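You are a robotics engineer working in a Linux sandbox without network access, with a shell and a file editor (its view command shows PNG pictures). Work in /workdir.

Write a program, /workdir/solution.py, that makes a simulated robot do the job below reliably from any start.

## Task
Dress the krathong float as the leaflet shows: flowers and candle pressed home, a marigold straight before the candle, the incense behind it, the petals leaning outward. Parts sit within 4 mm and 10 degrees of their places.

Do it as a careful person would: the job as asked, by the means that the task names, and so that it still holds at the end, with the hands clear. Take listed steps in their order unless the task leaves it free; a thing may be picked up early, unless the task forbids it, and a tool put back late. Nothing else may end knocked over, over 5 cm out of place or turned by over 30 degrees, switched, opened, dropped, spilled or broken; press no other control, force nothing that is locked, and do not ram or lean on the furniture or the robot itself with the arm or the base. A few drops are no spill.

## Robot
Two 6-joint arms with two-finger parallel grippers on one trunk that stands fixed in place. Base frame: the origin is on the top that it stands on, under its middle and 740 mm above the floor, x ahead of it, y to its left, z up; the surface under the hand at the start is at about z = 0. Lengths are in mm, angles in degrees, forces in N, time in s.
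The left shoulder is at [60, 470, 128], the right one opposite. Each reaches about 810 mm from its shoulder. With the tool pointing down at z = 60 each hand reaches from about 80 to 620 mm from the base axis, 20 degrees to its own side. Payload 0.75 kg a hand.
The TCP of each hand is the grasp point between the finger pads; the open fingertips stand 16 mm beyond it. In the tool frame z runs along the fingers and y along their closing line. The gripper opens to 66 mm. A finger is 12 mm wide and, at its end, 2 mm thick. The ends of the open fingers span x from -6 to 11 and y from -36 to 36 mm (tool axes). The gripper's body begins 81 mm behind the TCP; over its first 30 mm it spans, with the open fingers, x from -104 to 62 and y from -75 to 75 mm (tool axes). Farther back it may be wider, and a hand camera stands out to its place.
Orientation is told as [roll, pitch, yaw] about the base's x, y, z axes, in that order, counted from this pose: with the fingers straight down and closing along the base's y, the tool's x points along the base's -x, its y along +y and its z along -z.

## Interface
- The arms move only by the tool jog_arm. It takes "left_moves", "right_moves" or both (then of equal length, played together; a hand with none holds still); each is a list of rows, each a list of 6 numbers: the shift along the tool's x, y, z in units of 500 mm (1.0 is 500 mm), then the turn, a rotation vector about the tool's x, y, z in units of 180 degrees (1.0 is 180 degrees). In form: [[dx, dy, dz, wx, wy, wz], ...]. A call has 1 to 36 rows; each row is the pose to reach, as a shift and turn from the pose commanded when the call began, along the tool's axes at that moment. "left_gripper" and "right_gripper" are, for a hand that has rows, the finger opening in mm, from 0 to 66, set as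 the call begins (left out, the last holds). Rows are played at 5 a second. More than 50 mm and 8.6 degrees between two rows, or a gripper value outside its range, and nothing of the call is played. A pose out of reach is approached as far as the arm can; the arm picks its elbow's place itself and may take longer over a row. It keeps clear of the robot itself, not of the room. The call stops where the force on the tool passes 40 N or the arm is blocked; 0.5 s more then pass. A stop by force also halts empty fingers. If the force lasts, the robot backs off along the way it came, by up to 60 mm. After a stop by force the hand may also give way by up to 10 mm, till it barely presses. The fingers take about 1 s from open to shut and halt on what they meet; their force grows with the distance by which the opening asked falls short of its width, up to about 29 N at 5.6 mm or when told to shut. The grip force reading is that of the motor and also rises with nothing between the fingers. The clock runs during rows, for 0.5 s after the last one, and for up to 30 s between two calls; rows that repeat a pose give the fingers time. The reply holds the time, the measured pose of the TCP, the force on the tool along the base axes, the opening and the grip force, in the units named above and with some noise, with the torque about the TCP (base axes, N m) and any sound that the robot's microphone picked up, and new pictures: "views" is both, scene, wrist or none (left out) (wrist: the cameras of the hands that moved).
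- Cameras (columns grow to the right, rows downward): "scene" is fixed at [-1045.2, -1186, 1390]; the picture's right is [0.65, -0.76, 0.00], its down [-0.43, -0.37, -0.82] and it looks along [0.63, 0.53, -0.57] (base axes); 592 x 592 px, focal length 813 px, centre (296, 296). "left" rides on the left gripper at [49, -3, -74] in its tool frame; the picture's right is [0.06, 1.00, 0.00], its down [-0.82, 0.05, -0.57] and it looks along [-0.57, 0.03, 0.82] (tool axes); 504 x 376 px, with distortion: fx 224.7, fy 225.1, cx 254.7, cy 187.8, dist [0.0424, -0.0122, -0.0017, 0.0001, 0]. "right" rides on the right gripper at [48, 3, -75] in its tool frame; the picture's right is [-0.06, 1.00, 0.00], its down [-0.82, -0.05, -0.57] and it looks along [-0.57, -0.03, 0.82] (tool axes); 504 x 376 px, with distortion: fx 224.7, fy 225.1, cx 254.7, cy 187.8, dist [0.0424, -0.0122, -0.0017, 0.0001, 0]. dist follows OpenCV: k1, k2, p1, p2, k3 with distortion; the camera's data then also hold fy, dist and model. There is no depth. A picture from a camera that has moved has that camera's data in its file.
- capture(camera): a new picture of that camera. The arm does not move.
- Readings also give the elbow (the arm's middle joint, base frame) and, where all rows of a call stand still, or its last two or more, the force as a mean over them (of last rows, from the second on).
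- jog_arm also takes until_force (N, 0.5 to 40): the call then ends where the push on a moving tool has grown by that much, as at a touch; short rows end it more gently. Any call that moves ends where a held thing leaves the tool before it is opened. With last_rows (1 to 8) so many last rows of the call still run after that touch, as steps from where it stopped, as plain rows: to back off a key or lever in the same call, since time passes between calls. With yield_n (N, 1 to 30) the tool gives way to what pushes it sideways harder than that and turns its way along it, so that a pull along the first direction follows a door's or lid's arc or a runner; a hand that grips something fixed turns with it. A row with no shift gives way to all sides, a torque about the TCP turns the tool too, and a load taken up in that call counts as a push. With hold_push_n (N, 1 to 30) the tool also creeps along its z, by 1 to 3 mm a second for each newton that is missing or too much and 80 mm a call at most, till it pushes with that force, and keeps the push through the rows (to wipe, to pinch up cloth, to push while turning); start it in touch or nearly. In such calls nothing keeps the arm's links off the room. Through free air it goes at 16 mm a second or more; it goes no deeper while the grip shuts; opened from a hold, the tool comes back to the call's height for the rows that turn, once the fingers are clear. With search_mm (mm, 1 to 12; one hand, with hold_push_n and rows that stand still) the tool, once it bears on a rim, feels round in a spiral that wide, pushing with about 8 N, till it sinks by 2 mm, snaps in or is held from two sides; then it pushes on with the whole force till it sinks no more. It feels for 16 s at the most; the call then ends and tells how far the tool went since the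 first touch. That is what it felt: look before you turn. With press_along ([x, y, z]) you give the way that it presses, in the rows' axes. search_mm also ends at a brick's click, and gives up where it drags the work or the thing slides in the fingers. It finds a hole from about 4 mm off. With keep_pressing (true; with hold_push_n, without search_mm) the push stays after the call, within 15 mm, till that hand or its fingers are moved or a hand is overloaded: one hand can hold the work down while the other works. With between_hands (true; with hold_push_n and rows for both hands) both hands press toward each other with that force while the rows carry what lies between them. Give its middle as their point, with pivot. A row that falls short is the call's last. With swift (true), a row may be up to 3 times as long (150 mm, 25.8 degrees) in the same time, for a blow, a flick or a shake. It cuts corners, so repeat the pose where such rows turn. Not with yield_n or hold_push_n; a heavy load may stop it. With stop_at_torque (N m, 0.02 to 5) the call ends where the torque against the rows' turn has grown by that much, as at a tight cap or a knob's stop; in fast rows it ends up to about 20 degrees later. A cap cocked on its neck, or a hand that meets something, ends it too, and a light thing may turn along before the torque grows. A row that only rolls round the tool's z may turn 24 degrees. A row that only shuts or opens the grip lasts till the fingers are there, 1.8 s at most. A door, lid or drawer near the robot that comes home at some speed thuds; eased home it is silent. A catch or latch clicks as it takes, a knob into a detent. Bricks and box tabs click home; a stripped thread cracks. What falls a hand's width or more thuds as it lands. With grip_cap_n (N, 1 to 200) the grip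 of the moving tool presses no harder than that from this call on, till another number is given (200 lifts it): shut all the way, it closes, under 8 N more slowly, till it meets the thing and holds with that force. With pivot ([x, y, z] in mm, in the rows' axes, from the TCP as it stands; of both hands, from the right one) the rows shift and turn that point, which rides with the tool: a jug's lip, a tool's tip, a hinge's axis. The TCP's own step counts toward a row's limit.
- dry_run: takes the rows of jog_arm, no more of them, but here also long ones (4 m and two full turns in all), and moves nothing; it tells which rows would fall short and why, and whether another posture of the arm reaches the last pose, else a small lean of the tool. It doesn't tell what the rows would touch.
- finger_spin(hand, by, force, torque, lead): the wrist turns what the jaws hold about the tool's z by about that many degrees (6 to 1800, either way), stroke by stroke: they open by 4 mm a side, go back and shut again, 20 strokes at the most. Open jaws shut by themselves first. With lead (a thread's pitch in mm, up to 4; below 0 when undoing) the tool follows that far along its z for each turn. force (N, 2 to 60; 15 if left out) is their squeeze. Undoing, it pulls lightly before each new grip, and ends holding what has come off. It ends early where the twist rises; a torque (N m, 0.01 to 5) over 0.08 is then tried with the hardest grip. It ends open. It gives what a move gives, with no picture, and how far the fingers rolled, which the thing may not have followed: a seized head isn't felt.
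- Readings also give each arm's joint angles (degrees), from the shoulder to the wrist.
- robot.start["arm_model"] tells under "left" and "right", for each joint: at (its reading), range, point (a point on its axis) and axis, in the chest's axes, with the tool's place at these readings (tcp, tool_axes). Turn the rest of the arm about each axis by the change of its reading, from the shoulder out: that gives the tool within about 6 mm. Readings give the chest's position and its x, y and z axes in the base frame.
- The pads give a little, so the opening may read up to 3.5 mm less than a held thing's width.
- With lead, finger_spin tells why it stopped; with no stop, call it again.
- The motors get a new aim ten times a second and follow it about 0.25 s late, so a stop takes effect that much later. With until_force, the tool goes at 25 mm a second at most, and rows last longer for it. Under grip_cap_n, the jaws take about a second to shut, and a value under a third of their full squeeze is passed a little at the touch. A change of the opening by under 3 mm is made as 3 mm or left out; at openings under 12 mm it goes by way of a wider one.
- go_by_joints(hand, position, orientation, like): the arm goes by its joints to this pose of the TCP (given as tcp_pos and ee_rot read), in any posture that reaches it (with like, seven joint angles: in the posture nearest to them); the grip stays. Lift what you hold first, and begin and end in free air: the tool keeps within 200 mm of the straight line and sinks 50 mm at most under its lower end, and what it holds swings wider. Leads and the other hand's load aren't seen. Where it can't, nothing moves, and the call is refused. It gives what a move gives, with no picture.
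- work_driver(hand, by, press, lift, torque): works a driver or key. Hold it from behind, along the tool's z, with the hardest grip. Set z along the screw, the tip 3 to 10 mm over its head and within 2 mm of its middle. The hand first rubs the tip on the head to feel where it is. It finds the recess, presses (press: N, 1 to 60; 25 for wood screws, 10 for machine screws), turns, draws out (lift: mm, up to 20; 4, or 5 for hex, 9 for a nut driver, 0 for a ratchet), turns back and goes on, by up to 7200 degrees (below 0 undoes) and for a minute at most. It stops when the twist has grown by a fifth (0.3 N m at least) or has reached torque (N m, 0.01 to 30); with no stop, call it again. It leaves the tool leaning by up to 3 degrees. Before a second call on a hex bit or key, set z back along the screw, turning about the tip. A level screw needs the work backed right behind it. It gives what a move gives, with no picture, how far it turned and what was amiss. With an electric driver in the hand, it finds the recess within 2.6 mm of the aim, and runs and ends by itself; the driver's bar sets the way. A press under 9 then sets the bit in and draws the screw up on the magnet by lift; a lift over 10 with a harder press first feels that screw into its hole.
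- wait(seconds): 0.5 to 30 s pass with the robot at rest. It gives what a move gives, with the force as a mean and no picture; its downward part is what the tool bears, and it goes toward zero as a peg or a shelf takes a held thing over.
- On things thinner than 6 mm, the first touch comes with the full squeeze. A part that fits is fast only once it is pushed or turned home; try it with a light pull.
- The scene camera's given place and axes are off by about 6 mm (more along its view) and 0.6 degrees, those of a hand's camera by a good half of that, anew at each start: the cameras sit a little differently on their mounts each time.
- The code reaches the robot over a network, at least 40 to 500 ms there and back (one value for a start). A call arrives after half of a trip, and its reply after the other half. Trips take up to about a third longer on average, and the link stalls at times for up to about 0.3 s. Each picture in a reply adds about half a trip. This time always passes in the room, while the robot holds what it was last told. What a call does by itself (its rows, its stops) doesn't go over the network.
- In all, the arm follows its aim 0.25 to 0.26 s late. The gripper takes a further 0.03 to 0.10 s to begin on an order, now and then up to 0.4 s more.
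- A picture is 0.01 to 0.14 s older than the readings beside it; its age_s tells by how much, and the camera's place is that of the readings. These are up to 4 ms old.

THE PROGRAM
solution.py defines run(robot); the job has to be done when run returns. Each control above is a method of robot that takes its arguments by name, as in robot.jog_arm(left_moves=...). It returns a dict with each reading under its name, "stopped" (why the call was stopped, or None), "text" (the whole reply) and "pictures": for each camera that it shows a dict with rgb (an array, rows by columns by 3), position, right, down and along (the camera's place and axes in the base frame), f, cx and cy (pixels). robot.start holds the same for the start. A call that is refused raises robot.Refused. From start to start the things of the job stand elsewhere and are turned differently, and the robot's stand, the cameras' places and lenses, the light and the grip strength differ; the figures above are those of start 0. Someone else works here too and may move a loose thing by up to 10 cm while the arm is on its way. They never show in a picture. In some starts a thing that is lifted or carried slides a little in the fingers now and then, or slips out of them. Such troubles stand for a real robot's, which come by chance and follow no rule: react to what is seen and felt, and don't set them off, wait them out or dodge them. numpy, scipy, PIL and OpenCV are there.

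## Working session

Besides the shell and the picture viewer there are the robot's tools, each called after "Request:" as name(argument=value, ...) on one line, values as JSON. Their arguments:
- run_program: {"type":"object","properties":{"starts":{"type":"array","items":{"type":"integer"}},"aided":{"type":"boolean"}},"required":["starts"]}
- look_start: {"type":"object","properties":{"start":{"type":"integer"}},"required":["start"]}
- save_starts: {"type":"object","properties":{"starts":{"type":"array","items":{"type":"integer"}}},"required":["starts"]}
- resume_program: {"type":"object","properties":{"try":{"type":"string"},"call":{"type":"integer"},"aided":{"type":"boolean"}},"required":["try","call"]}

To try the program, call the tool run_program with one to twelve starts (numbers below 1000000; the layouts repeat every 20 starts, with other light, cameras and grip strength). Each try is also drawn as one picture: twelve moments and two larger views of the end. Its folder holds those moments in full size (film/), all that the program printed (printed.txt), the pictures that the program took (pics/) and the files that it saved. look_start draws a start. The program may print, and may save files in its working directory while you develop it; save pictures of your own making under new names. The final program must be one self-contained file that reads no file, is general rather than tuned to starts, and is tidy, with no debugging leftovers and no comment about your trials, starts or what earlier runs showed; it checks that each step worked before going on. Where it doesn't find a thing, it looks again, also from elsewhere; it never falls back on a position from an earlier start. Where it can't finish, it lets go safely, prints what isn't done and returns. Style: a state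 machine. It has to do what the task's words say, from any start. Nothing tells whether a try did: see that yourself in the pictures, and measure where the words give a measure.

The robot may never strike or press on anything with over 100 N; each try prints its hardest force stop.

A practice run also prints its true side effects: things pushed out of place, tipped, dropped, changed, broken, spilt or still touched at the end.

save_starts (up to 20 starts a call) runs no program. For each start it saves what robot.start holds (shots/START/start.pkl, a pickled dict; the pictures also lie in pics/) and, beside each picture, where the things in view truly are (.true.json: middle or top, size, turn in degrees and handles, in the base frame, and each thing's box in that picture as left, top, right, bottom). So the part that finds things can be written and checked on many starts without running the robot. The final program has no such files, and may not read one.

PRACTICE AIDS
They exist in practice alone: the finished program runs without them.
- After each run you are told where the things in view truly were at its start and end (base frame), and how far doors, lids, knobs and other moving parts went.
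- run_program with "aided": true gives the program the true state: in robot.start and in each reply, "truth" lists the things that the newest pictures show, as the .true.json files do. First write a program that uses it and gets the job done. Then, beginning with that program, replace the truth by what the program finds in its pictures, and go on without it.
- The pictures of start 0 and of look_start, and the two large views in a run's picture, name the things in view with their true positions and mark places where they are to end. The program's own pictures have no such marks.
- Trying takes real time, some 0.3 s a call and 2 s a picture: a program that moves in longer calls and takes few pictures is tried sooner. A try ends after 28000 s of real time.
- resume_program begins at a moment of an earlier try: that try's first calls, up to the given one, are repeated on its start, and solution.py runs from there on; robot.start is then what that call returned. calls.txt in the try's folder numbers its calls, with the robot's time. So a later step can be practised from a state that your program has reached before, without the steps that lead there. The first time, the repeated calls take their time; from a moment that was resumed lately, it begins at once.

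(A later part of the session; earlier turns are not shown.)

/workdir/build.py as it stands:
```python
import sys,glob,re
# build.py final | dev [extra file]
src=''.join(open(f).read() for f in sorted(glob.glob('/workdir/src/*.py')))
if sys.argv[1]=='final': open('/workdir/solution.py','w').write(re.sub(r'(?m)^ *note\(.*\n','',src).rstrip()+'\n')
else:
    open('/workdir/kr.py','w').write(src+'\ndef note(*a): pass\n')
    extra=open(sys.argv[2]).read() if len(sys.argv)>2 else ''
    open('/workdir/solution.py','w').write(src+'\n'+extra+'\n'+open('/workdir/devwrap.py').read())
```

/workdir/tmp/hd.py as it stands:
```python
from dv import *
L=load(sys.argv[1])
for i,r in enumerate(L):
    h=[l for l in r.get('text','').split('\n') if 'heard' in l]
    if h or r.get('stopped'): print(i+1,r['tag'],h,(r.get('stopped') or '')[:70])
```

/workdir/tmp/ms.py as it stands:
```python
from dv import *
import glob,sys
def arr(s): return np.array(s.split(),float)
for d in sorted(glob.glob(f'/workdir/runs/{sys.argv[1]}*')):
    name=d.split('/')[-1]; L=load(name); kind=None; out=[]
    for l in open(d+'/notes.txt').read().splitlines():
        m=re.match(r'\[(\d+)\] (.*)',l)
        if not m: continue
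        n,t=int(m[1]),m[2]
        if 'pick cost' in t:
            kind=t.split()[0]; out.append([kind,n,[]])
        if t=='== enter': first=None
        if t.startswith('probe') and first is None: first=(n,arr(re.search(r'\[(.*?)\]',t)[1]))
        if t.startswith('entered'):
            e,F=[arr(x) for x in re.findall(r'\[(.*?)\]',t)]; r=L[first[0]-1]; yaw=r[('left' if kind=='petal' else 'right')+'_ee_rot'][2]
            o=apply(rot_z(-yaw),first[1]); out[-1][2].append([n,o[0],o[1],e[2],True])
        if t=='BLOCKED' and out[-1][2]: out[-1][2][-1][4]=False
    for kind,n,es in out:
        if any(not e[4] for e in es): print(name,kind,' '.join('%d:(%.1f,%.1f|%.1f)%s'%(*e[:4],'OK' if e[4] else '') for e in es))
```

Request:
run_program(starts=[164,184,204,224,193,196,185,188,233,320,198,194], aided=true)

```text
start 164: the program ran to its end; ended at 938 s after 601 calls; force stops 0; side effects: none; picture: runs/077_start164/film.png
truly, at the start (base frame, mm): banana trunk slice middle [357.0, 110.0, 18.0], turned -7.0 degrees; folded leaf petal middle [154.0, 364.0, 50.0], turned -73.0 degrees; folded leaf petal middle [180.0, 277.0, 50.0], turned -73.0 degrees; folded leaf petal middle [210.0, 380.0, 50.0], turned -73.0 degrees; folded leaf petal middle [236.0, 294.0, 50.0], turned -73.0 degrees; folded leaf petal middle [266.0, 397.0, 50.0], turned -73.0 degrees; folded leaf petal middle [291.0, 310.0, 50.0], turned -73.0 degrees; folded leaf petal middle [321.0, 413.0, 50.0], turned -73.0 degrees; folded leaf petal middle [347.0, 327.0, 50.0], turned -73.0 degrees; incense stick middle [262.0, -271.0, 74.0], turned -100.0 degrees; incense stick middle [312.0, -279.0, 74.0], turned -100.0 degrees; incense stick middle [361.0, -288.0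, 74.0], turned -100.0 degrees; marigold flower middle [248.0, -35.0, 28.0], turned -113.0 degrees; globe amaranth flower middle [226.0, -86.0, 27.0], turned -113.0 degrees; marigold flower middle [298.0, -56.0, 28.0], turned -113.0 degrees; globe amaranth flower middle [277.0, -107.0, 27.0], turned -113.0 degrees
truly, at the end (base frame, mm): banana trunk slice middle [248.0, 120.0, 18.0], turned -34.0 degrees; folded leaf petal middle [230.0, 35.0, 60.0], turned -12.0 degrees; folded leaf petal middle [163.0, 138.0, 60.0], turned -102.0 degrees; folded leaf petal middle [176.0, 72.0, 60.0], turned -57.0 degrees; folded leaf petal middle [295.0, 47.0, 60.0], turned 33.0 degrees; folded leaf petal middle [200.0, 193.0, 60.0], turned -147.0 degrees; folded leaf petal middle [266.0, 205.0, 60.0], turned 168.0 degrees; folded leaf petal middle [321.0, 168.0, 60.0], turned 123.0 degrees; incense stick middle [266.0, 121.0, 84.0], turned -147.0 degrees; incense stick middle [243.0, 141.0, 84.0], turned 105.0 degrees; incense stick middle [261.0, 133.0, 84.0], turned 170.0 degrees; marigold flower middle [218.0, 77.0, 38.0], turned 112.0 degrees; globe amaranth flower middle [196.0, 111.0, 37.0], turned 125.0 degrees; marigold flower middle [204.0, 150.0, 38.0], turned 24.0 degrees; globe amaranth flower middle [300.0, 130.0, 37.0], turned -16.0 degrees; marigold flower middle [278.0, 164.0, 38.0], turned 117.0 degrees
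[600] == choose
[600] == finish

start 184: the program ran to its end; ended at 886 s after 550 calls; force stops 0; side effects: none; picture: runs/077_start184/film.png
truly, at the start (base frame, mm): banana trunk slice middle [357.0, 110.0, 18.0], turned -7.0 degrees; folded leaf petal middle [154.0, 364.0, 50.0], turned -73.0 degrees; folded leaf petal middle [180.0, 277.0, 50.0], turned -73.0 degrees; folded leaf petal middle [210.0, 380.0, 50.0], turned -73.0 degrees; folded leaf petal middle [236.0, 294.0, 50.0], turned -73.0 degrees; folded leaf petal middle [266.0, 397.0, 50.0], turned -73.0 degrees; folded leaf petal middle [291.0, 310.0, 50.0], turned -73.0 degrees; folded leaf petal middle [321.0, 413.0, 50.0], turned -73.0 degrees; folded leaf petal middle [347.0, 327.0, 50.0], turned -73.0 degrees; incense stick middle [262.0, -271.0, 74.0], turned -100.0 degrees; incense stick middle [312.0, -279.0, 74.0], turned -100.0 degrees; incense stick middle [361.0, -288.0, 74.0], turned -100.0 degrees; marigold flower middle [248.0, -35.0, 28.0], turned -113.0 degrees; globe amaranth flower middle [226.0, -86.0, 27.0], turned -113.0 degrees; marigold flower middle [298.0, -56.0, 28.0], turned -113.0 degrees; globe amaranth flower middle [277.0, -107.0, 27.0], turned -113.0 degrees
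truly, at the end (base frame, mm): banana trunk slice middle [240.0, 116.0, 18.0], turned -37.0 degrees; folded leaf petal middle [218.0, 32.0, 60.0], turned -15.0 degrees; folded leaf petal middle [156.0, 138.0, 60.0], turned -105.0 degrees; folded leaf petal middle [165.0, 72.0, 60.0], turned -60.0 degrees; folded leaf petal middle [324.0, 94.0, 60.0], turned 75.0 degrees; folded leaf petal middle [283.0, 40.0, 60.0], turned 30.0 degrees; folded leaf petal middle [197.0, 191.0, 60.0], turned -150.0 degrees; folded leaf petal middle [263.0, 200.0, 60.0], turned 165.0 degrees; folded leaf petal middle [316.0, 159.0, 60.0], turned 120.0 degrees; incense stick middle [261.0, 118.0, 84.0], turned -165.0 degrees; incense stick middle [236.0, 139.0, 84.0], turned 99.0 degrees; incense stick middle [254.0, 134.0, 84.0], turned 163.0 degrees; marigold flower middle [208.0, 74.0, 38.0], turned 53.0 degrees; globe amaranth flower middle [293.0, 123.0, 37.0], turned 159.0 degrees; marigold flower middle [198.0, 148.0, 38.0], turned 21.0 degrees; globe amaranth flower middle [188.0, 109.0, 37.0], turned -55.0 degrees
[549] == choose
[549] == finish

start 204: the program ran to its end; ended at 1087 s after 599 calls; force stops 0; side effects: none; picture: runs/077_start204/film.png
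truly, at the start (base frame, mm): banana trunk slice middle [357.0, 110.0, 18.0], turned -7.0 degrees; folded leaf petal middle [154.0, 364.0, 50.0], turned -73.0 degrees; folded leaf petal middle [180.0, 277.0, 50.0], turned -73.0 degrees; folded leaf petal middle [210.0, 380.0, 50.0], turned -73.0 degrees; folded leaf petal middle [236.0, 294.0, 50.0], turned -73.0 degrees; folded leaf petal middle [266.0, 397.0, 50.0], turned -73.0 degrees; folded leaf petal middle [291.0, 310.0, 50.0], turned -73.0 degrees; folded leaf petal middle [321.0, 413.0, 50.0], turned -73.0 degrees; folded leaf petal middle [347.0, 327.0, 50.0], turned -73.0 degrees; incense stick middle [262.0, -271.0, 74.0], turned -100.0 degrees; incense stick middle [312.0, -279.0, 74.0], turned -100.0 degrees; incense stick middle [361.0, -288.0, 74.0], turned -100.0 degrees; marigold flower middle [248.0, -35.0, 28.0], turned -113.0 degrees; globe amaranth flower middle [226.0, -86.0, 27.0], turned -113.0 degrees; marigold flower middle [298.0, -56.0, 28.0], turned -113.0 degrees; globe amaranth flower middle [277.0, -107.0, 27.0], turned -113.0 degrees
truly, at the end (base frame, mm): banana trunk slice middle [243.0, 123.0, 18.0], turned -34.0 degrees; folded leaf petal middle [225.0, 38.0, 60.0], turned -12.0 degrees; folded leaf petal middle [158.0, 140.0, 60.0], turned -102.0 degrees; folded leaf petal middle [171.0, 75.0, 60.0], turned -57.0 degrees; folded leaf petal middle [329.0, 106.0, 60.0], turned 78.0 degrees; folded leaf petal middle [291.0, 50.0, 60.0], turned 33.0 degrees; folded leaf petal middle [196.0, 195.0, 60.0], turned -147.0 degrees; folded leaf petal middle [261.0, 208.0, 60.0], turned 168.0 degrees; folded leaf petal middle [316.0, 170.0, 60.0], turned 123.0 degrees; incense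 stick middle [262.0, 122.0, 84.0], turned -146.0 degrees; incense stick middle [234.0, 146.0, 84.0], turned 93.0 degrees; incense stick middle [257.0, 140.0, 84.0], turned -177.0 degrees; marigold flower middle [214.0, 79.0, 38.0], turned -125.0 degrees; globe amaranth flower middle [296.0, 133.0, 37.0], turned 170.0 degrees; marigold flower middle [200.0, 152.0, 38.0], turned 25.0 degrees; globe amaranth flower middle [191.0, 113.0, 37.0], turned -53.0 degrees
[598] == choose
[598] == finish

start 224: the program ran to its end; ended at 901 s after 568 calls; force stops 0; side effects: none; picture: runs/077_start224/film.png
truly, at the start (base frame, mm): banana trunk slice middle [357.0, 110.0, 18.0], turned -7.0 degrees; folded leaf petal middle [154.0, 364.0, 50.0], turned -73.0 degrees; folded leaf petal middle [180.0, 277.0, 50.0], turned -73.0 degrees; folded leaf petal middle [210.0, 380.0, 50.0], turned -73.0 degrees; folded leaf petal middle [236.0, 294.0, 50.0], turned -73.0 degrees; folded leaf petal middle [266.0, 397.0, 50.0], turned -73.0 degrees; folded leaf petal middle [291.0, 310.0, 50.0], turned -73.0 degrees; folded leaf petal middle [321.0, 413.0, 50.0], turned -73.0 degrees; folded leaf petal middle [347.0, 327.0, 50.0], turned -73.0 degrees; incense stick middle [262.0, -271.0, 74.0], turned -100.0 degrees; incense stick middle [312.0, -279.0, 74.0], turned -100.0 degrees; incense stick middle [361.0, -288.0, 74.0], turned -100.0 degrees; marigold flower middle [248.0, -35.0, 28.0], turned -113.0 degrees; globe amaranth flower middle [226.0, -86.0, 27.0], turned -113.0 degrees; marigold flower middle [298.0, -56.0, 28.0], turned -113.0 degrees; globe amaranth flower middle [277.0, -107.0, 27.0], turned -113.0 degrees
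truly, at the end (base frame, mm): banana trunk slice middle [247.0, 116.0, 18.0], turned -24.0 degrees; folded leaf petal middle [244.0, 29.0, 60.0], turned -1.0 degrees; folded leaf petal middle [160.0, 118.0, 60.0], turned -91.0 degrees; folded leaf petal middle [184.0, 56.0, 60.0], turned -46.0 degrees; folded leaf petal middle [333.0, 114.0, 60.0], turned 89.0 degrees; folded leaf petal middle [306.0, 53.0, 60.0], turned 44.0 degrees; folded leaf petal middle [186.0, 179.0, 60.0], turned -136.0 degrees; folded leaf petal middle [249.0, 203.0, 60.0], turned 179.0 degrees; folded leaf petal middle [309.0, 176.0, 60.0], turned 134.0 degrees; incense stick middle [237.0, 138.0, 84.0], turned 104.0 degrees; incense stick middle [264.0, 120.0, 84.0], turned -150.0 degrees; incense stick middle [258.0, 135.0, 84.0], turned 149.0 degrees; marigold flower middle [225.0, 68.0, 38.0], turned 77.0 degrees; globe amaranth flower middle [227.0, 166.0, 37.0], turned 130.0 degrees; marigold flower middle [198.0, 138.0, 38.0], turned 34.0 degrees; globe amaranth flower middle [197.0, 97.0, 37.0], turned -40.0 degrees
[567] == choose
[567] == finish

start 193: the program ran to its end; ended at 940 s after 581 calls; force stops 0; side effects: none; picture: runs/077_start193/film.png
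truly, at the start (base frame, mm): banana trunk slice middle [321.0, 42.0, 18.0], turned -29.0 degrees; folded leaf petal middle [239.0, 386.0, 50.0], turned -118.0 degrees; folded leaf petal middle [290.0, 359.0, 50.0], turned -118.0 degrees; folded leaf petal middle [248.0, 279.0, 50.0], turned -118.0 degrees; folded leaf petal middle [341.0, 332.0, 50.0], turned -118.0 degrees; folded leaf petal middle [299.0, 252.0, 50.0], turned -118.0 degrees; folded leaf petal middle [392.0, 304.0, 50.0], turned -118.0 degrees; folded leaf petal middle [350.0, 225.0, 50.0], turned -118.0 degrees; incense stick middle [385.0, -346.0, 74.0], turned -83.0 degrees; incense stick middle [435.0, -340.0, 74.0], turned -83.0 degrees; incense stick middle [484.0, -334.0, 74.0], turned -83.0 degrees; marigold flower middle [257.0, -175.0, 28.0], turned -92.0 degrees; globe amaranth flower middle [255.0, -230.0, 27.0], turned -92.0 degrees; marigold flower middle [312.0, -177.0, 28.0], turned -92.0 degrees; globe amaranth flower middle [310.0, -232.0, 27.0], turned -92.0 degrees; marigold flower middle [367.0, -179.0, 28.0], turned -92.0 degrees
truly, at the end (base frame, mm): banana trunk slice middle [237.0, 118.0, 18.0], turned -26.0 degrees; folded leaf petal middle [231.0, 31.0, 60.0], turned -3.0 degrees; folded leaf petal middle [172.0, 60.0, 60.0], turned -48.0 degrees; folded leaf petal middle [295.0, 54.0, 60.0], turned 42.0 degrees; folded leaf petal middle [301.0, 176.0, 60.0], turned 132.0 degrees; folded leaf petal middle [323.0, 113.0, 60.0], turned 87.0 degrees; folded leaf petal middle [242.0, 205.0, 60.0], turned 177.0 degrees; folded leaf petal middle [178.0, 182.0, 60.0], turned -138.0 degrees; incense stick middle [242.0, 133.0, 84.0], turned 147.0 degrees; incense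 stick middle [228.0, 138.0, 84.0], turned -3.0 degrees; incense stick middle [254.0, 122.0, 84.0], turned 42.0 degrees; marigold flower middle [260.0, 166.0, 38.0], turned -154.0 degrees; globe amaranth flower middle [287.0, 136.0, 37.0], turned 137.0 degrees; marigold flower middle [284.0, 95.0, 38.0], turned 31.0 degrees; globe amaranth flower middle [187.0, 101.0, 37.0], turned 5.0 degrees; marigold flower middle [189.0, 141.0, 38.0], turned 71.0 degrees
[579] == choose
[579] == finish

start 196: the program ran to its end; ended at 876 s after 552 calls; force stops 0; side effects: none; picture: runs/077_start196/film.png
truly, at the start (base frame, mm): banana trunk slice middle [230.0, -2.0, 18.0], turned -7.0 degrees; folded leaf petal middle [284.0, 389.0, 50.0], turned -115.0 degrees; folded leaf petal middle [247.0, 308.0, 50.0], turned -115.0 degrees; folded leaf petal middle [337.0, 365.0, 50.0], turned -115.0 degrees; folded leaf petal middle [299.0, 283.0, 50.0], turned -115.0 degrees; folded leaf petal middle [390.0, 340.0, 50.0], turned -115.0 degrees; folded leaf petal middle [352.0, 259.0, 50.0], turned -115.0 degrees; folded leaf petal middle [442.0, 316.0, 50.0], turned -115.0 degrees; folded leaf petal middle [404.0, 234.0, 50.0], turned -115.0 degrees; incense stick middle [377.0, -355.0, 74.0], turned -100.0 degrees; incense stick middle [426.0, -364.0, 74.0], turned -100.0 degrees; marigold flower middle [190.0, -173.0, 28.0], turned -79.0 degrees; globe amaranth flower middle [200.0, -227.0, 27.0], turned -79.0 degrees; marigold flower middle [244.0, -163.0, 28.0], turned -79.0 degrees; globe amaranth flower middle [254.0, -217.0, 27.0], turned -79.0 degrees; marigold flower middle [298.0, -153.0, 28.0], turned -79.0 degrees
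truly, at the end (base frame, mm): banana trunk slice middle [197.0, 94.0, 18.0], turned -17.0 degrees; folded leaf petal middle [206.0, 8.0, 60.0], turned 6.0 degrees; folded leaf petal middle [143.0, 27.0, 60.0], turned -39.0 degrees; folded leaf petal middle [264.0, 39.0, 60.0], turned 51.0 degrees; folded leaf petal middle [189.0, 181.0, 60.0], turned -174.0 degrees; folded leaf petal middle [111.0, 85.0, 60.0], turned -84.0 degrees; folded leaf petal middle [252.0, 161.0, 60.0], turned 141.0 degrees; folded leaf petal middle [284.0, 103.0, 60.0], turned 96.0 degrees; folded leaf petal middle [130.0, 149.0, 60.0], turned -129.0 degrees; incense stick middle [200.0, 111.0, 84.0], turned -24.0 degrees; incense stick middle [215.0, 98.0, 84.0], turned 113.0 degrees; incense stick middle [187.0, 111.0, 84.0], turned -178.0 degrees; marigold flower middle [212.0, 145.0, 38.0], turned -144.0 degrees; globe amaranth flower middle [150.0, 69.0, 37.0], turned 103.0 degrees; marigold flower middle [182.0, 44.0, 38.0], turned 19.0 degrees; globe amaranth flower middle [222.0, 48.0, 37.0], turned 129.0 degrees
[551] == choose
[551] == finish

start 185: the program ran to its end; ended at 913 s after 541 calls; force stops 0; side effects: none; picture: runs/077_start185/film.png
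truly, at the start (base frame, mm): banana trunk slice middle [375.0, 156.0, 18.0], turned 167.0 degrees; folded leaf petal middle [217.0, 412.0, 50.0], turned -82.0 degrees; folded leaf petal middle [230.0, 323.0, 50.0], turned -82.0 degrees; folded leaf petal middle [274.0, 420.0, 50.0], turned -82.0 degrees; folded leaf petal middle [287.0, 331.0, 50.0], turned -82.0 degrees; folded leaf petal middle [331.0, 429.0, 50.0], turned -82.0 degrees; folded leaf petal middle [345.0, 340.0, 50.0], turned -82.0 degrees; folded leaf petal middle [389.0, 437.0, 50.0], turned -82.0 degrees; folded leaf petal middle [402.0, 348.0, 50.0], turned -82.0 degrees; incense stick middle [314.0, -248.0, 74.0], turned -85.0 degrees; incense stick middle [414.0, -240.0, 74.0], turned -85.0 degrees; marigold flower middle [283.0, -42.0, 28.0], turned -94.0 degrees; globe amaranth flower middle [279.0, -97.0, 27.0], turned -94.0 degrees; marigold flower middle [338.0, -45.0, 28.0], turned -94.0 degrees; globe amaranth flower middle [334.0, -100.0, 27.0], turned -94.0 degrees; marigold flower middle [393.0, -49.0, 28.0], turned -94.0 degrees
truly, at the end (base frame, mm): banana trunk slice middle [238.0, 110.0, 18.0], turned 161.0 degrees; folded leaf petal middle [243.0, 24.0, 60.0], turned 4.0 degrees; folded leaf petal middle [304.0, 53.0, 60.0], turned 49.0 degrees; folded leaf petal middle [181.0, 45.0, 60.0], turned -41.0 degrees; folded leaf petal middle [172.0, 167.0, 60.0], turned -131.0 degrees; folded leaf petal middle [325.0, 116.0, 60.0], turned 94.0 degrees; folded leaf petal middle [295.0, 176.0, 60.0], turned 139.0 degrees; folded leaf petal middle [151.0, 105.0, 60.0], turned -86.0 degrees; folded leaf petal middle [233.0, 197.0, 60.0], turned -176.0 degrees; incense stick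 middle [255.0, 93.0, 84.0], turned 88.0 degrees; incense stick middle [220.0, 102.0, 84.0], turned 94.0 degrees; incense stick middle [234.0, 95.0, 84.0], turned 130.0 degrees; marigold flower middle [255.0, 160.0, 38.0], turned -162.0 degrees; globe amaranth flower middle [286.0, 134.0, 37.0], turned -168.0 degrees; marigold flower middle [188.0, 127.0, 38.0], turned 40.0 degrees; globe amaranth flower middle [261.0, 63.0, 37.0], turned 13.0 degrees
[540] == choose
[540] == finish

start 188: the program ran to its end; ended at 909 s after 560 calls; force stops 0; side effects: none; picture: runs/077_start188/film.png
truly, at the start (base frame, mm): banana trunk slice middle [422.0, 144.0, 18.0], turned -174.0 degrees; folded leaf petal middle [300.0, 496.0, 50.0], turned -126.0 degrees; folded leaf petal middle [246.0, 423.0, 50.0], turned -126.0 degrees; folded leaf petal middle [346.0, 461.0, 50.0], turned -126.0 degrees; folded leaf petal middle [293.0, 389.0, 50.0], turned -126.0 degrees; folded leaf petal middle [393.0, 427.0, 50.0], turned -126.0 degrees; folded leaf petal middle [340.0, 354.0, 50.0], turned -126.0 degrees; folded leaf petal middle [440.0, 393.0, 50.0], turned -126.0 degrees; folded leaf petal middle [386.0, 320.0, 50.0], turned -126.0 degrees; incense stick middle [319.0, -236.0, 74.0], turned -89.0 degrees; incense stick middle [369.0, -236.0, 74.0], turned -89.0 degrees; incense stick middle [419.0, -235.0, 74.0], turned -89.0 degrees; marigold flower middle [179.0, -83.0, 28.0], turned -70.0 degrees; globe amaranth flower middle [197.0, -135.0, 27.0], turned -70.0 degrees; marigold flower middle [230.0, -65.0, 28.0], turned -70.0 degrees; globe amaranth flower middle [249.0, -117.0, 27.0], turned -70.0 degrees
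truly, at the end (base frame, mm): banana trunk slice middle [237.0, 111.0, 18.0], turned 168.0 degrees; folded leaf petal middle [152.0, 94.0, 60.0], turned -79.0 degrees; folded leaf petal middle [189.0, 39.0, 60.0], turned -34.0 degrees; folded leaf petal middle [165.0, 160.0, 60.0], turned -124.0 degrees; folded leaf petal middle [254.0, 26.0, 60.0], turned 11.0 degrees; folded leaf petal middle [322.0, 127.0, 60.0], turned 101.0 degrees; folded leaf petal middle [309.0, 62.0, 60.0], turned 56.0 degrees; folded leaf petal middle [286.0, 182.0, 60.0], turned 146.0 degrees; folded leaf petal middle [220.0, 196.0, 60.0], turned -169.0 degrees; incense stick middle [251.0, 98.0, 84.0], turned 63.0 degrees; incense stick middle [233.0, 89.0, 84.0], turned -19.0 degrees; incense stick middle [213.0, 101.0, 84.0], turned -155.0 degrees; marigold flower middle [248.0, 163.0, 38.0], turned 155.0 degrees; globe amaranth flower middle [281.0, 140.0, 37.0], turned -161.0 degrees; marigold flower middle [226.0, 59.0, 38.0], turned -58.0 degrees; globe amaranth flower middle [208.0, 155.0, 37.0], turned 49.0 degrees
[559] == choose
[559] == finish

start 233: the program ran to its end; ended at 944 s after 574 calls; force stops 0; side effects: none; picture: runs/077_start233/film.png
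truly, at the start (base frame, mm): banana trunk slice middle [321.0, 42.0, 18.0], turned -29.0 degrees; folded leaf petal middle [239.0, 386.0, 50.0], turned -118.0 degrees; folded leaf petal middle [290.0, 359.0, 50.0], turned -118.0 degrees; folded leaf petal middle [248.0, 279.0, 50.0], turned -118.0 degrees; folded leaf petal middle [341.0, 332.0, 50.0], turned -118.0 degrees; folded leaf petal middle [299.0, 252.0, 50.0], turned -118.0 degrees; folded leaf petal middle [392.0, 304.0, 50.0], turned -118.0 degrees; folded leaf petal middle [350.0, 225.0, 50.0], turned -118.0 degrees; incense stick middle [385.0, -346.0, 74.0], turned -83.0 degrees; incense stick middle [435.0, -340.0, 74.0], turned -83.0 degrees; incense stick middle [484.0, -334.0, 74.0], turned -83.0 degrees; marigold flower middle [257.0, -175.0, 28.0], turned -92.0 degrees; globe amaranth flower middle [255.0, -230.0, 27.0], turned -92.0 degrees; marigold flower middle [312.0, -177.0, 28.0], turned -92.0 degrees; globe amaranth flower middle [310.0, -232.0, 27.0], turned -92.0 degrees; marigold flower middle [367.0, -179.0, 28.0], turned -92.0 degrees
truly, at the end (base frame, mm): banana trunk slice middle [244.0, 119.0, 18.0], turned -19.0 degrees; folded leaf petal middle [249.0, 33.0, 60.0], turned 4.0 degrees; folded leaf petal middle [187.0, 54.0, 60.0], turned -41.0 degrees; folded leaf petal middle [310.0, 63.0, 60.0], turned 49.0 degrees; folded leaf petal middle [301.0, 184.0, 60.0], turned 139.0 degrees; folded leaf petal middle [330.0, 126.0, 60.0], turned 94.0 degrees; folded leaf petal middle [238.0, 206.0, 60.0], turned -176.0 degrees; folded leaf petal middle [179.0, 177.0, 60.0], turned -131.0 degrees; incense stick middle [247.0, 138.0, 84.0], turned 22.0 degrees; incense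 stick middle [234.0, 138.0, 84.0], turned 14.0 degrees; incense stick middle [268.0, 126.0, 84.0], turned 86.0 degrees; marigold flower middle [194.0, 136.0, 38.0], turned 126.0 degrees; globe amaranth flower middle [196.0, 96.0, 37.0], turned 130.0 degrees; globe amaranth flower middle [291.0, 143.0, 37.0], turned 90.0 degrees; marigold flower middle [261.0, 170.0, 38.0], turned 108.0 degrees; globe amaranth flower middle [220.0, 167.0, 37.0], turned 43.0 degrees
[573] == choose
[573] == finish

start 320: the program ran to its end; ended at 1078 s after 602 calls; force stops 0; side effects: none; picture: runs/077_start320/film.png
truly, at the start (base frame, mm): banana trunk slice middle [354.0, 21.0, 18.0], turned -28.0 degrees; folded leaf petal middle [256.0, 346.0, 28.0], turned 93.0 degrees; folded leaf petal middle [244.0, 240.0, 50.0], turned -90.0 degrees; folded leaf petal middle [302.0, 330.0, 50.0], turned -90.0 degrees; folded leaf petal middle [302.0, 240.0, 50.0], turned -90.0 degrees; folded leaf petal middle [360.0, 330.0, 50.0], turned -90.0 degrees; folded leaf petal middle [360.0, 240.0, 50.0], turned -90.0 degrees; folded leaf petal middle [418.0, 330.0, 50.0], turned -90.0 degrees; folded leaf petal middle [418.0, 240.0, 50.0], turned -90.0 degrees; incense stick middle [360.0, -359.0, 74.0], turned -61.0 degrees; incense stick middle [403.0, -335.0, 74.0], turned -61.0 degrees; incense stick middle [447.0, -311.0, 74.0], turned -61.0 degrees; marigold flower middle [241.0, -152.0, 28.0], turned -98.0 degrees; globe amaranth flower middle [233.0, -207.0, 27.0], turned -98.0 degrees; marigold flower middle [296.0, -161.0, 28.0], turned -98.0 degrees; globe amaranth flower middle [288.0, -215.0, 27.0], turned -98.0 degrees
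truly, at the end (base frame, mm): banana trunk slice middle [221.0, 95.0, 18.0], turned -31.0 degrees; folded leaf petal middle [272.0, 25.0, 60.0], turned 36.0 degrees; folded leaf petal middle [208.0, 9.0, 60.0], turned -9.0 degrees; folded leaf petal middle [307.0, 82.0, 60.0], turned 81.0 degrees; folded leaf petal middle [151.0, 44.0, 60.0], turned -54.0 degrees; folded leaf petal middle [291.0, 146.0, 60.0], turned 126.0 degrees; folded leaf petal middle [135.0, 109.0, 60.0], turned -99.0 degrees; folded leaf petal middle [235.0, 181.0, 60.0], turned 171.0 degrees; folded leaf petal middle [170.0, 165.0, 60.0], turned -144.0 degrees; incense stick middle [232.0, 108.0, 84.0], turned -36.0 degrees; incense stick middle [214.0, 118.0, 84.0], turned 155.0 degrees; incense stick middle [242.0, 93.0, 84.0], turned -8.0 degrees; marigold flower middle [176.0, 123.0, 38.0], turned -157.0 degrees; globe amaranth flower middle [273.0, 108.0, 37.0], turned -116.0 degrees; marigold flower middle [266.0, 68.0, 38.0], turned 43.0 degrees; globe amaranth flower middle [234.0, 44.0, 37.0], turned 25.0 degrees
[601] == choose
[601] == finish

start 198: the program ran to its end; ended at 1184 s after 590 calls; force stops 0; side effects: none; picture: runs/077_start198/film.png
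truly, at the start (base frame, mm): banana trunk slice middle [193.0, 91.0, 18.0], turned -69.0 degrees; folded leaf petal middle [182.0, 396.0, 50.0], turned -84.0 degrees; folded leaf petal middle [240.0, 402.0, 50.0], turned -84.0 degrees; folded leaf petal middle [249.0, 313.0, 50.0], turned -84.0 degrees; folded leaf petal middle [298.0, 408.0, 50.0], turned -84.0 degrees; folded leaf petal middle [307.0, 318.0, 50.0], turned -84.0 degrees; folded leaf petal middle [355.0, 414.0, 50.0], turned -84.0 degrees; folded leaf petal middle [364.0, 324.0, 50.0], turned -84.0 degrees; incense stick middle [192.0, -291.0, 74.0], turned -127.0 degrees; incense stick middle [232.0, -321.0, 74.0], turned -127.0 degrees; incense stick middle [272.0, -351.0, 74.0], turned -127.0 degrees; marigold flower middle [162.0, -81.0, 28.0], turned -88.0 degrees; globe amaranth flower middle [165.0, -136.0, 27.0], turned -88.0 degrees; marigold flower middle [217.0, -79.0, 28.0], turned -88.0 degrees; globe amaranth flower middle [220.0, -134.0, 27.0], turned -88.0 degrees; marigold flower middle [272.0, -77.0, 28.0], turned -88.0 degrees
truly, at the end (base frame, mm): banana trunk slice middle [247.0, 118.0, 18.0], turned -65.0 degrees; folded leaf petal middle [251.0, 31.0, 60.0], turned 2.0 degrees; folded leaf petal middle [311.0, 58.0, 60.0], turned 47.0 degrees; folded leaf petal middle [188.0, 54.0, 60.0], turned -43.0 degrees; folded leaf petal middle [334.0, 121.0, 60.0], turned 92.0 degrees; folded leaf petal middle [160.0, 114.0, 60.0], turned -88.0 degrees; folded leaf petal middle [306.0, 181.0, 60.0], turned 137.0 degrees; folded leaf petal middle [183.0, 176.0, 60.0], turned -133.0 degrees; folded leaf petal middle [244.0, 204.0, 60.0], turned -178.0 degrees; incense stick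 middle [250.0, 143.0, 84.0], turned 87.0 degrees; incense stick middle [261.0, 124.0, 84.0], turned 97.0 degrees; incense stick middle [262.0, 107.0, 84.0], turned 62.0 degrees; marigold flower middle [295.0, 140.0, 38.0], turned 126.0 degrees; globe amaranth flower middle [197.0, 136.0, 37.0], turned -178.0 degrees; marigold flower middle [199.0, 95.0, 38.0], turned 76.0 degrees; globe amaranth flower middle [297.0, 99.0, 37.0], turned 57.0 degrees
[589] == choose
[589] == finish

start 194: the program ran to its end; ended at 902 s after 555 calls; force stops 0; side effects: none; picture: runs/077_start194/film.png
truly, at the start (base frame, mm): banana trunk slice middle [255.0, 78.0, 18.0], turned 104.0 degrees; folded leaf petal middle [205.0, 431.0, 50.0], turned -106.0 degrees; folded leaf petal middle [180.0, 344.0, 50.0], turned -106.0 degrees; folded leaf petal middle [261.0, 415.0, 50.0], turned -106.0 degrees; folded leaf petal middle [236.0, 328.0, 50.0], turned -106.0 degrees; folded leaf petal middle [317.0, 398.0, 50.0], turned -106.0 degrees; folded leaf petal middle [291.0, 312.0, 50.0], turned -106.0 degrees; folded leaf petal middle [372.0, 382.0, 50.0], turned -106.0 degrees; folded leaf petal middle [347.0, 296.0, 50.0], turned -106.0 degrees; incense stick middle [275.0, -270.0, 74.0], turned -99.0 degrees; incense stick middle [324.0, -277.0, 74.0], turned -99.0 degrees; incense stick middle [374.0, -285.0, 74.0], turned -99.0 degrees; marigold flower middle [265.0, -72.0, 28.0], turned -95.0 degrees; globe amaranth flower middle [260.0, -127.0, 27.0], turned -95.0 degrees; marigold flower middle [319.0, -77.0, 28.0], turned -95.0 degrees; globe amaranth flower middle [315.0, -132.0, 27.0], turned -95.0 degrees
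truly, at the end (base frame, mm): banana trunk slice middle [221.0, 101.0, 18.0], turned 96.0 degrees; folded leaf petal middle [197.0, 17.0, 60.0], turned -17.0 degrees; folded leaf petal middle [262.0, 24.0, 60.0], turned 28.0 degrees; folded leaf petal middle [145.0, 59.0, 60.0], turned -62.0 degrees; folded leaf petal middle [305.0, 76.0, 60.0], turned 73.0 degrees; folded leaf petal middle [180.0, 177.0, 60.0], turned -152.0 degrees; folded leaf petal middle [138.0, 125.0, 60.0], turned -107.0 degrees; folded leaf petal middle [246.0, 184.0, 60.0], turned 163.0 degrees; incense stick middle [214.0, 81.0, 84.0], turned -151.0 degrees; incense stick middle [205.0, 100.0, 84.0], turned 163.0 degrees; incense stick middle [204.0, 118.0, 84.0], turned 156.0 degrees; marigold flower middle [216.0, 153.0, 38.0], turned -160.0 degrees; globe amaranth flower middle [255.0, 142.0, 37.0], turned -151.0 degrees; marigold flower middle [168.0, 95.0, 38.0], turned 48.0 degrees; globe amaranth flower middle [188.0, 59.0, 37.0], turned -51.0 degrees; marigold flower middle [227.0, 48.0, 38.0], turned -45.0 degrees
[553] == choose
[553] == finish
```

```bash
cd /workdir; cd tmp; python fin.py 077 | cut -c1-30; for d in ../runs/077_*; do grep -E "TROUBLE|LOST|PUSH|MISSING|refasten" $d/notes.txt | sed "s|^|$d |" | cut -c1-150; grep -i "not done\|not sure\|gave up" $d/printed.txt; python hd.py $(basename $d) 2>/dev/null | grep -A1 -i "pop" | sed "s|^|$(basename $d) |"; done; python ms.py 077 | cut -c1-200
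```

```text
start164 snaps 9 Fmax 27 g1:0.
start184 snaps 9 Fmax 29 g1:0.
start185 snaps 9 Fmax 28 g3:0.
start188 snaps 9 Fmax 28 g5:0.
start193 snaps 9 Fmax 25 g1:0.
start194 snaps 9 Fmax 28 g3:0.
start196 snaps 9 Fmax 30 g5:0.
start198 snaps 9 Fmax 28 g1:0.
start204 snaps 9 Fmax 30 g1:1.
start224 snaps 9 Fmax 32 g3:1.
start233 snaps 9 Fmax 24 g1:1.
start320 snaps 9 Fmax 26 g1:0.
{'incense stick', 'marigold fl
077_start164 amaranth 214:(0.3,0.5|-0.9) 224:(0.1,1.1|-3.6)OK
077_start164 incense 299:(-1.6,-0.6|-3.0) 310:(-0.5,1.0|-5.1)OK
077_start164 incense 336:(-1.1,-0.6|-1.7) 346:(1.0,0.9|-6.3)OK
077_start188 incense 333:(-1.3,2.1|0.0) 342:(-0.9,-0.1|-3.6)OK
077_start193 incense 286:(1.1,-1.6|0.5) 297:(0.4,-0.5|-10.0)OK
077_start193 petal 553:(1.4,-2.3|-1.5) 562:(0.2,-1.9|-1.5) 571:(0.2,-1.2|-7.2)OK
077_start194 petal 456:(0.7,1.5|-1.0) 465:(0.2,-0.2|-5.9)OK
077_start196 incense 326:(1.1,0.4|2.5) 336:(-1.1,-1.2|-4.5)OK
077_start198 incense 317:(-0.3,-1.5|-2.2) 327:(-0.5,-1.4|-0.3) 337:(-1.9,1.2|-3.8)OK
077_start204 incense 349:(0.5,-0.9|-4.0) 360:(0.1,-1.9|0.2) 370:(0.5,-1.3|0.2) 382:(1.0,-3.0|-3.8)OK
077_start224 marigold 96:(0.4,1.0|-0.0) 106:(-0.5,0.7|-7.1)OK
077_start233 incense 279:(-0.2,-2.6|-0.3) 289:(-0.6,-2.3|-0.2) 299:(-0.1,0.8|-0.5) 310:(0.1,1.0|-6.5)OK
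077_start320 candle 253:(0.8,1.3|0.4) 263:(0.2,0.1|-4.6)OK
077_start320 incense 313:(1.3,-1.9|-0.4) 322:(-0.6,0.1|-4.0)OK
077_start320 incense 348:(0.2,0.3|2.6) 358:(-1.1,0.8|-4.2)OK 415:(-2.5,-0.4|-3.9)OK
```

```bash
cd /workdir && python build.py final && python tmp/lint.py; wc -l solution.py; awk 'length>120' solution.py | wc -l; cp solution.py tmp/final_v3.py
```

```text
unused local ends 809 {'frame'}
unused local axes 916 {'view'}
undefined set()
long [] words []
2174 solution.py
0
```

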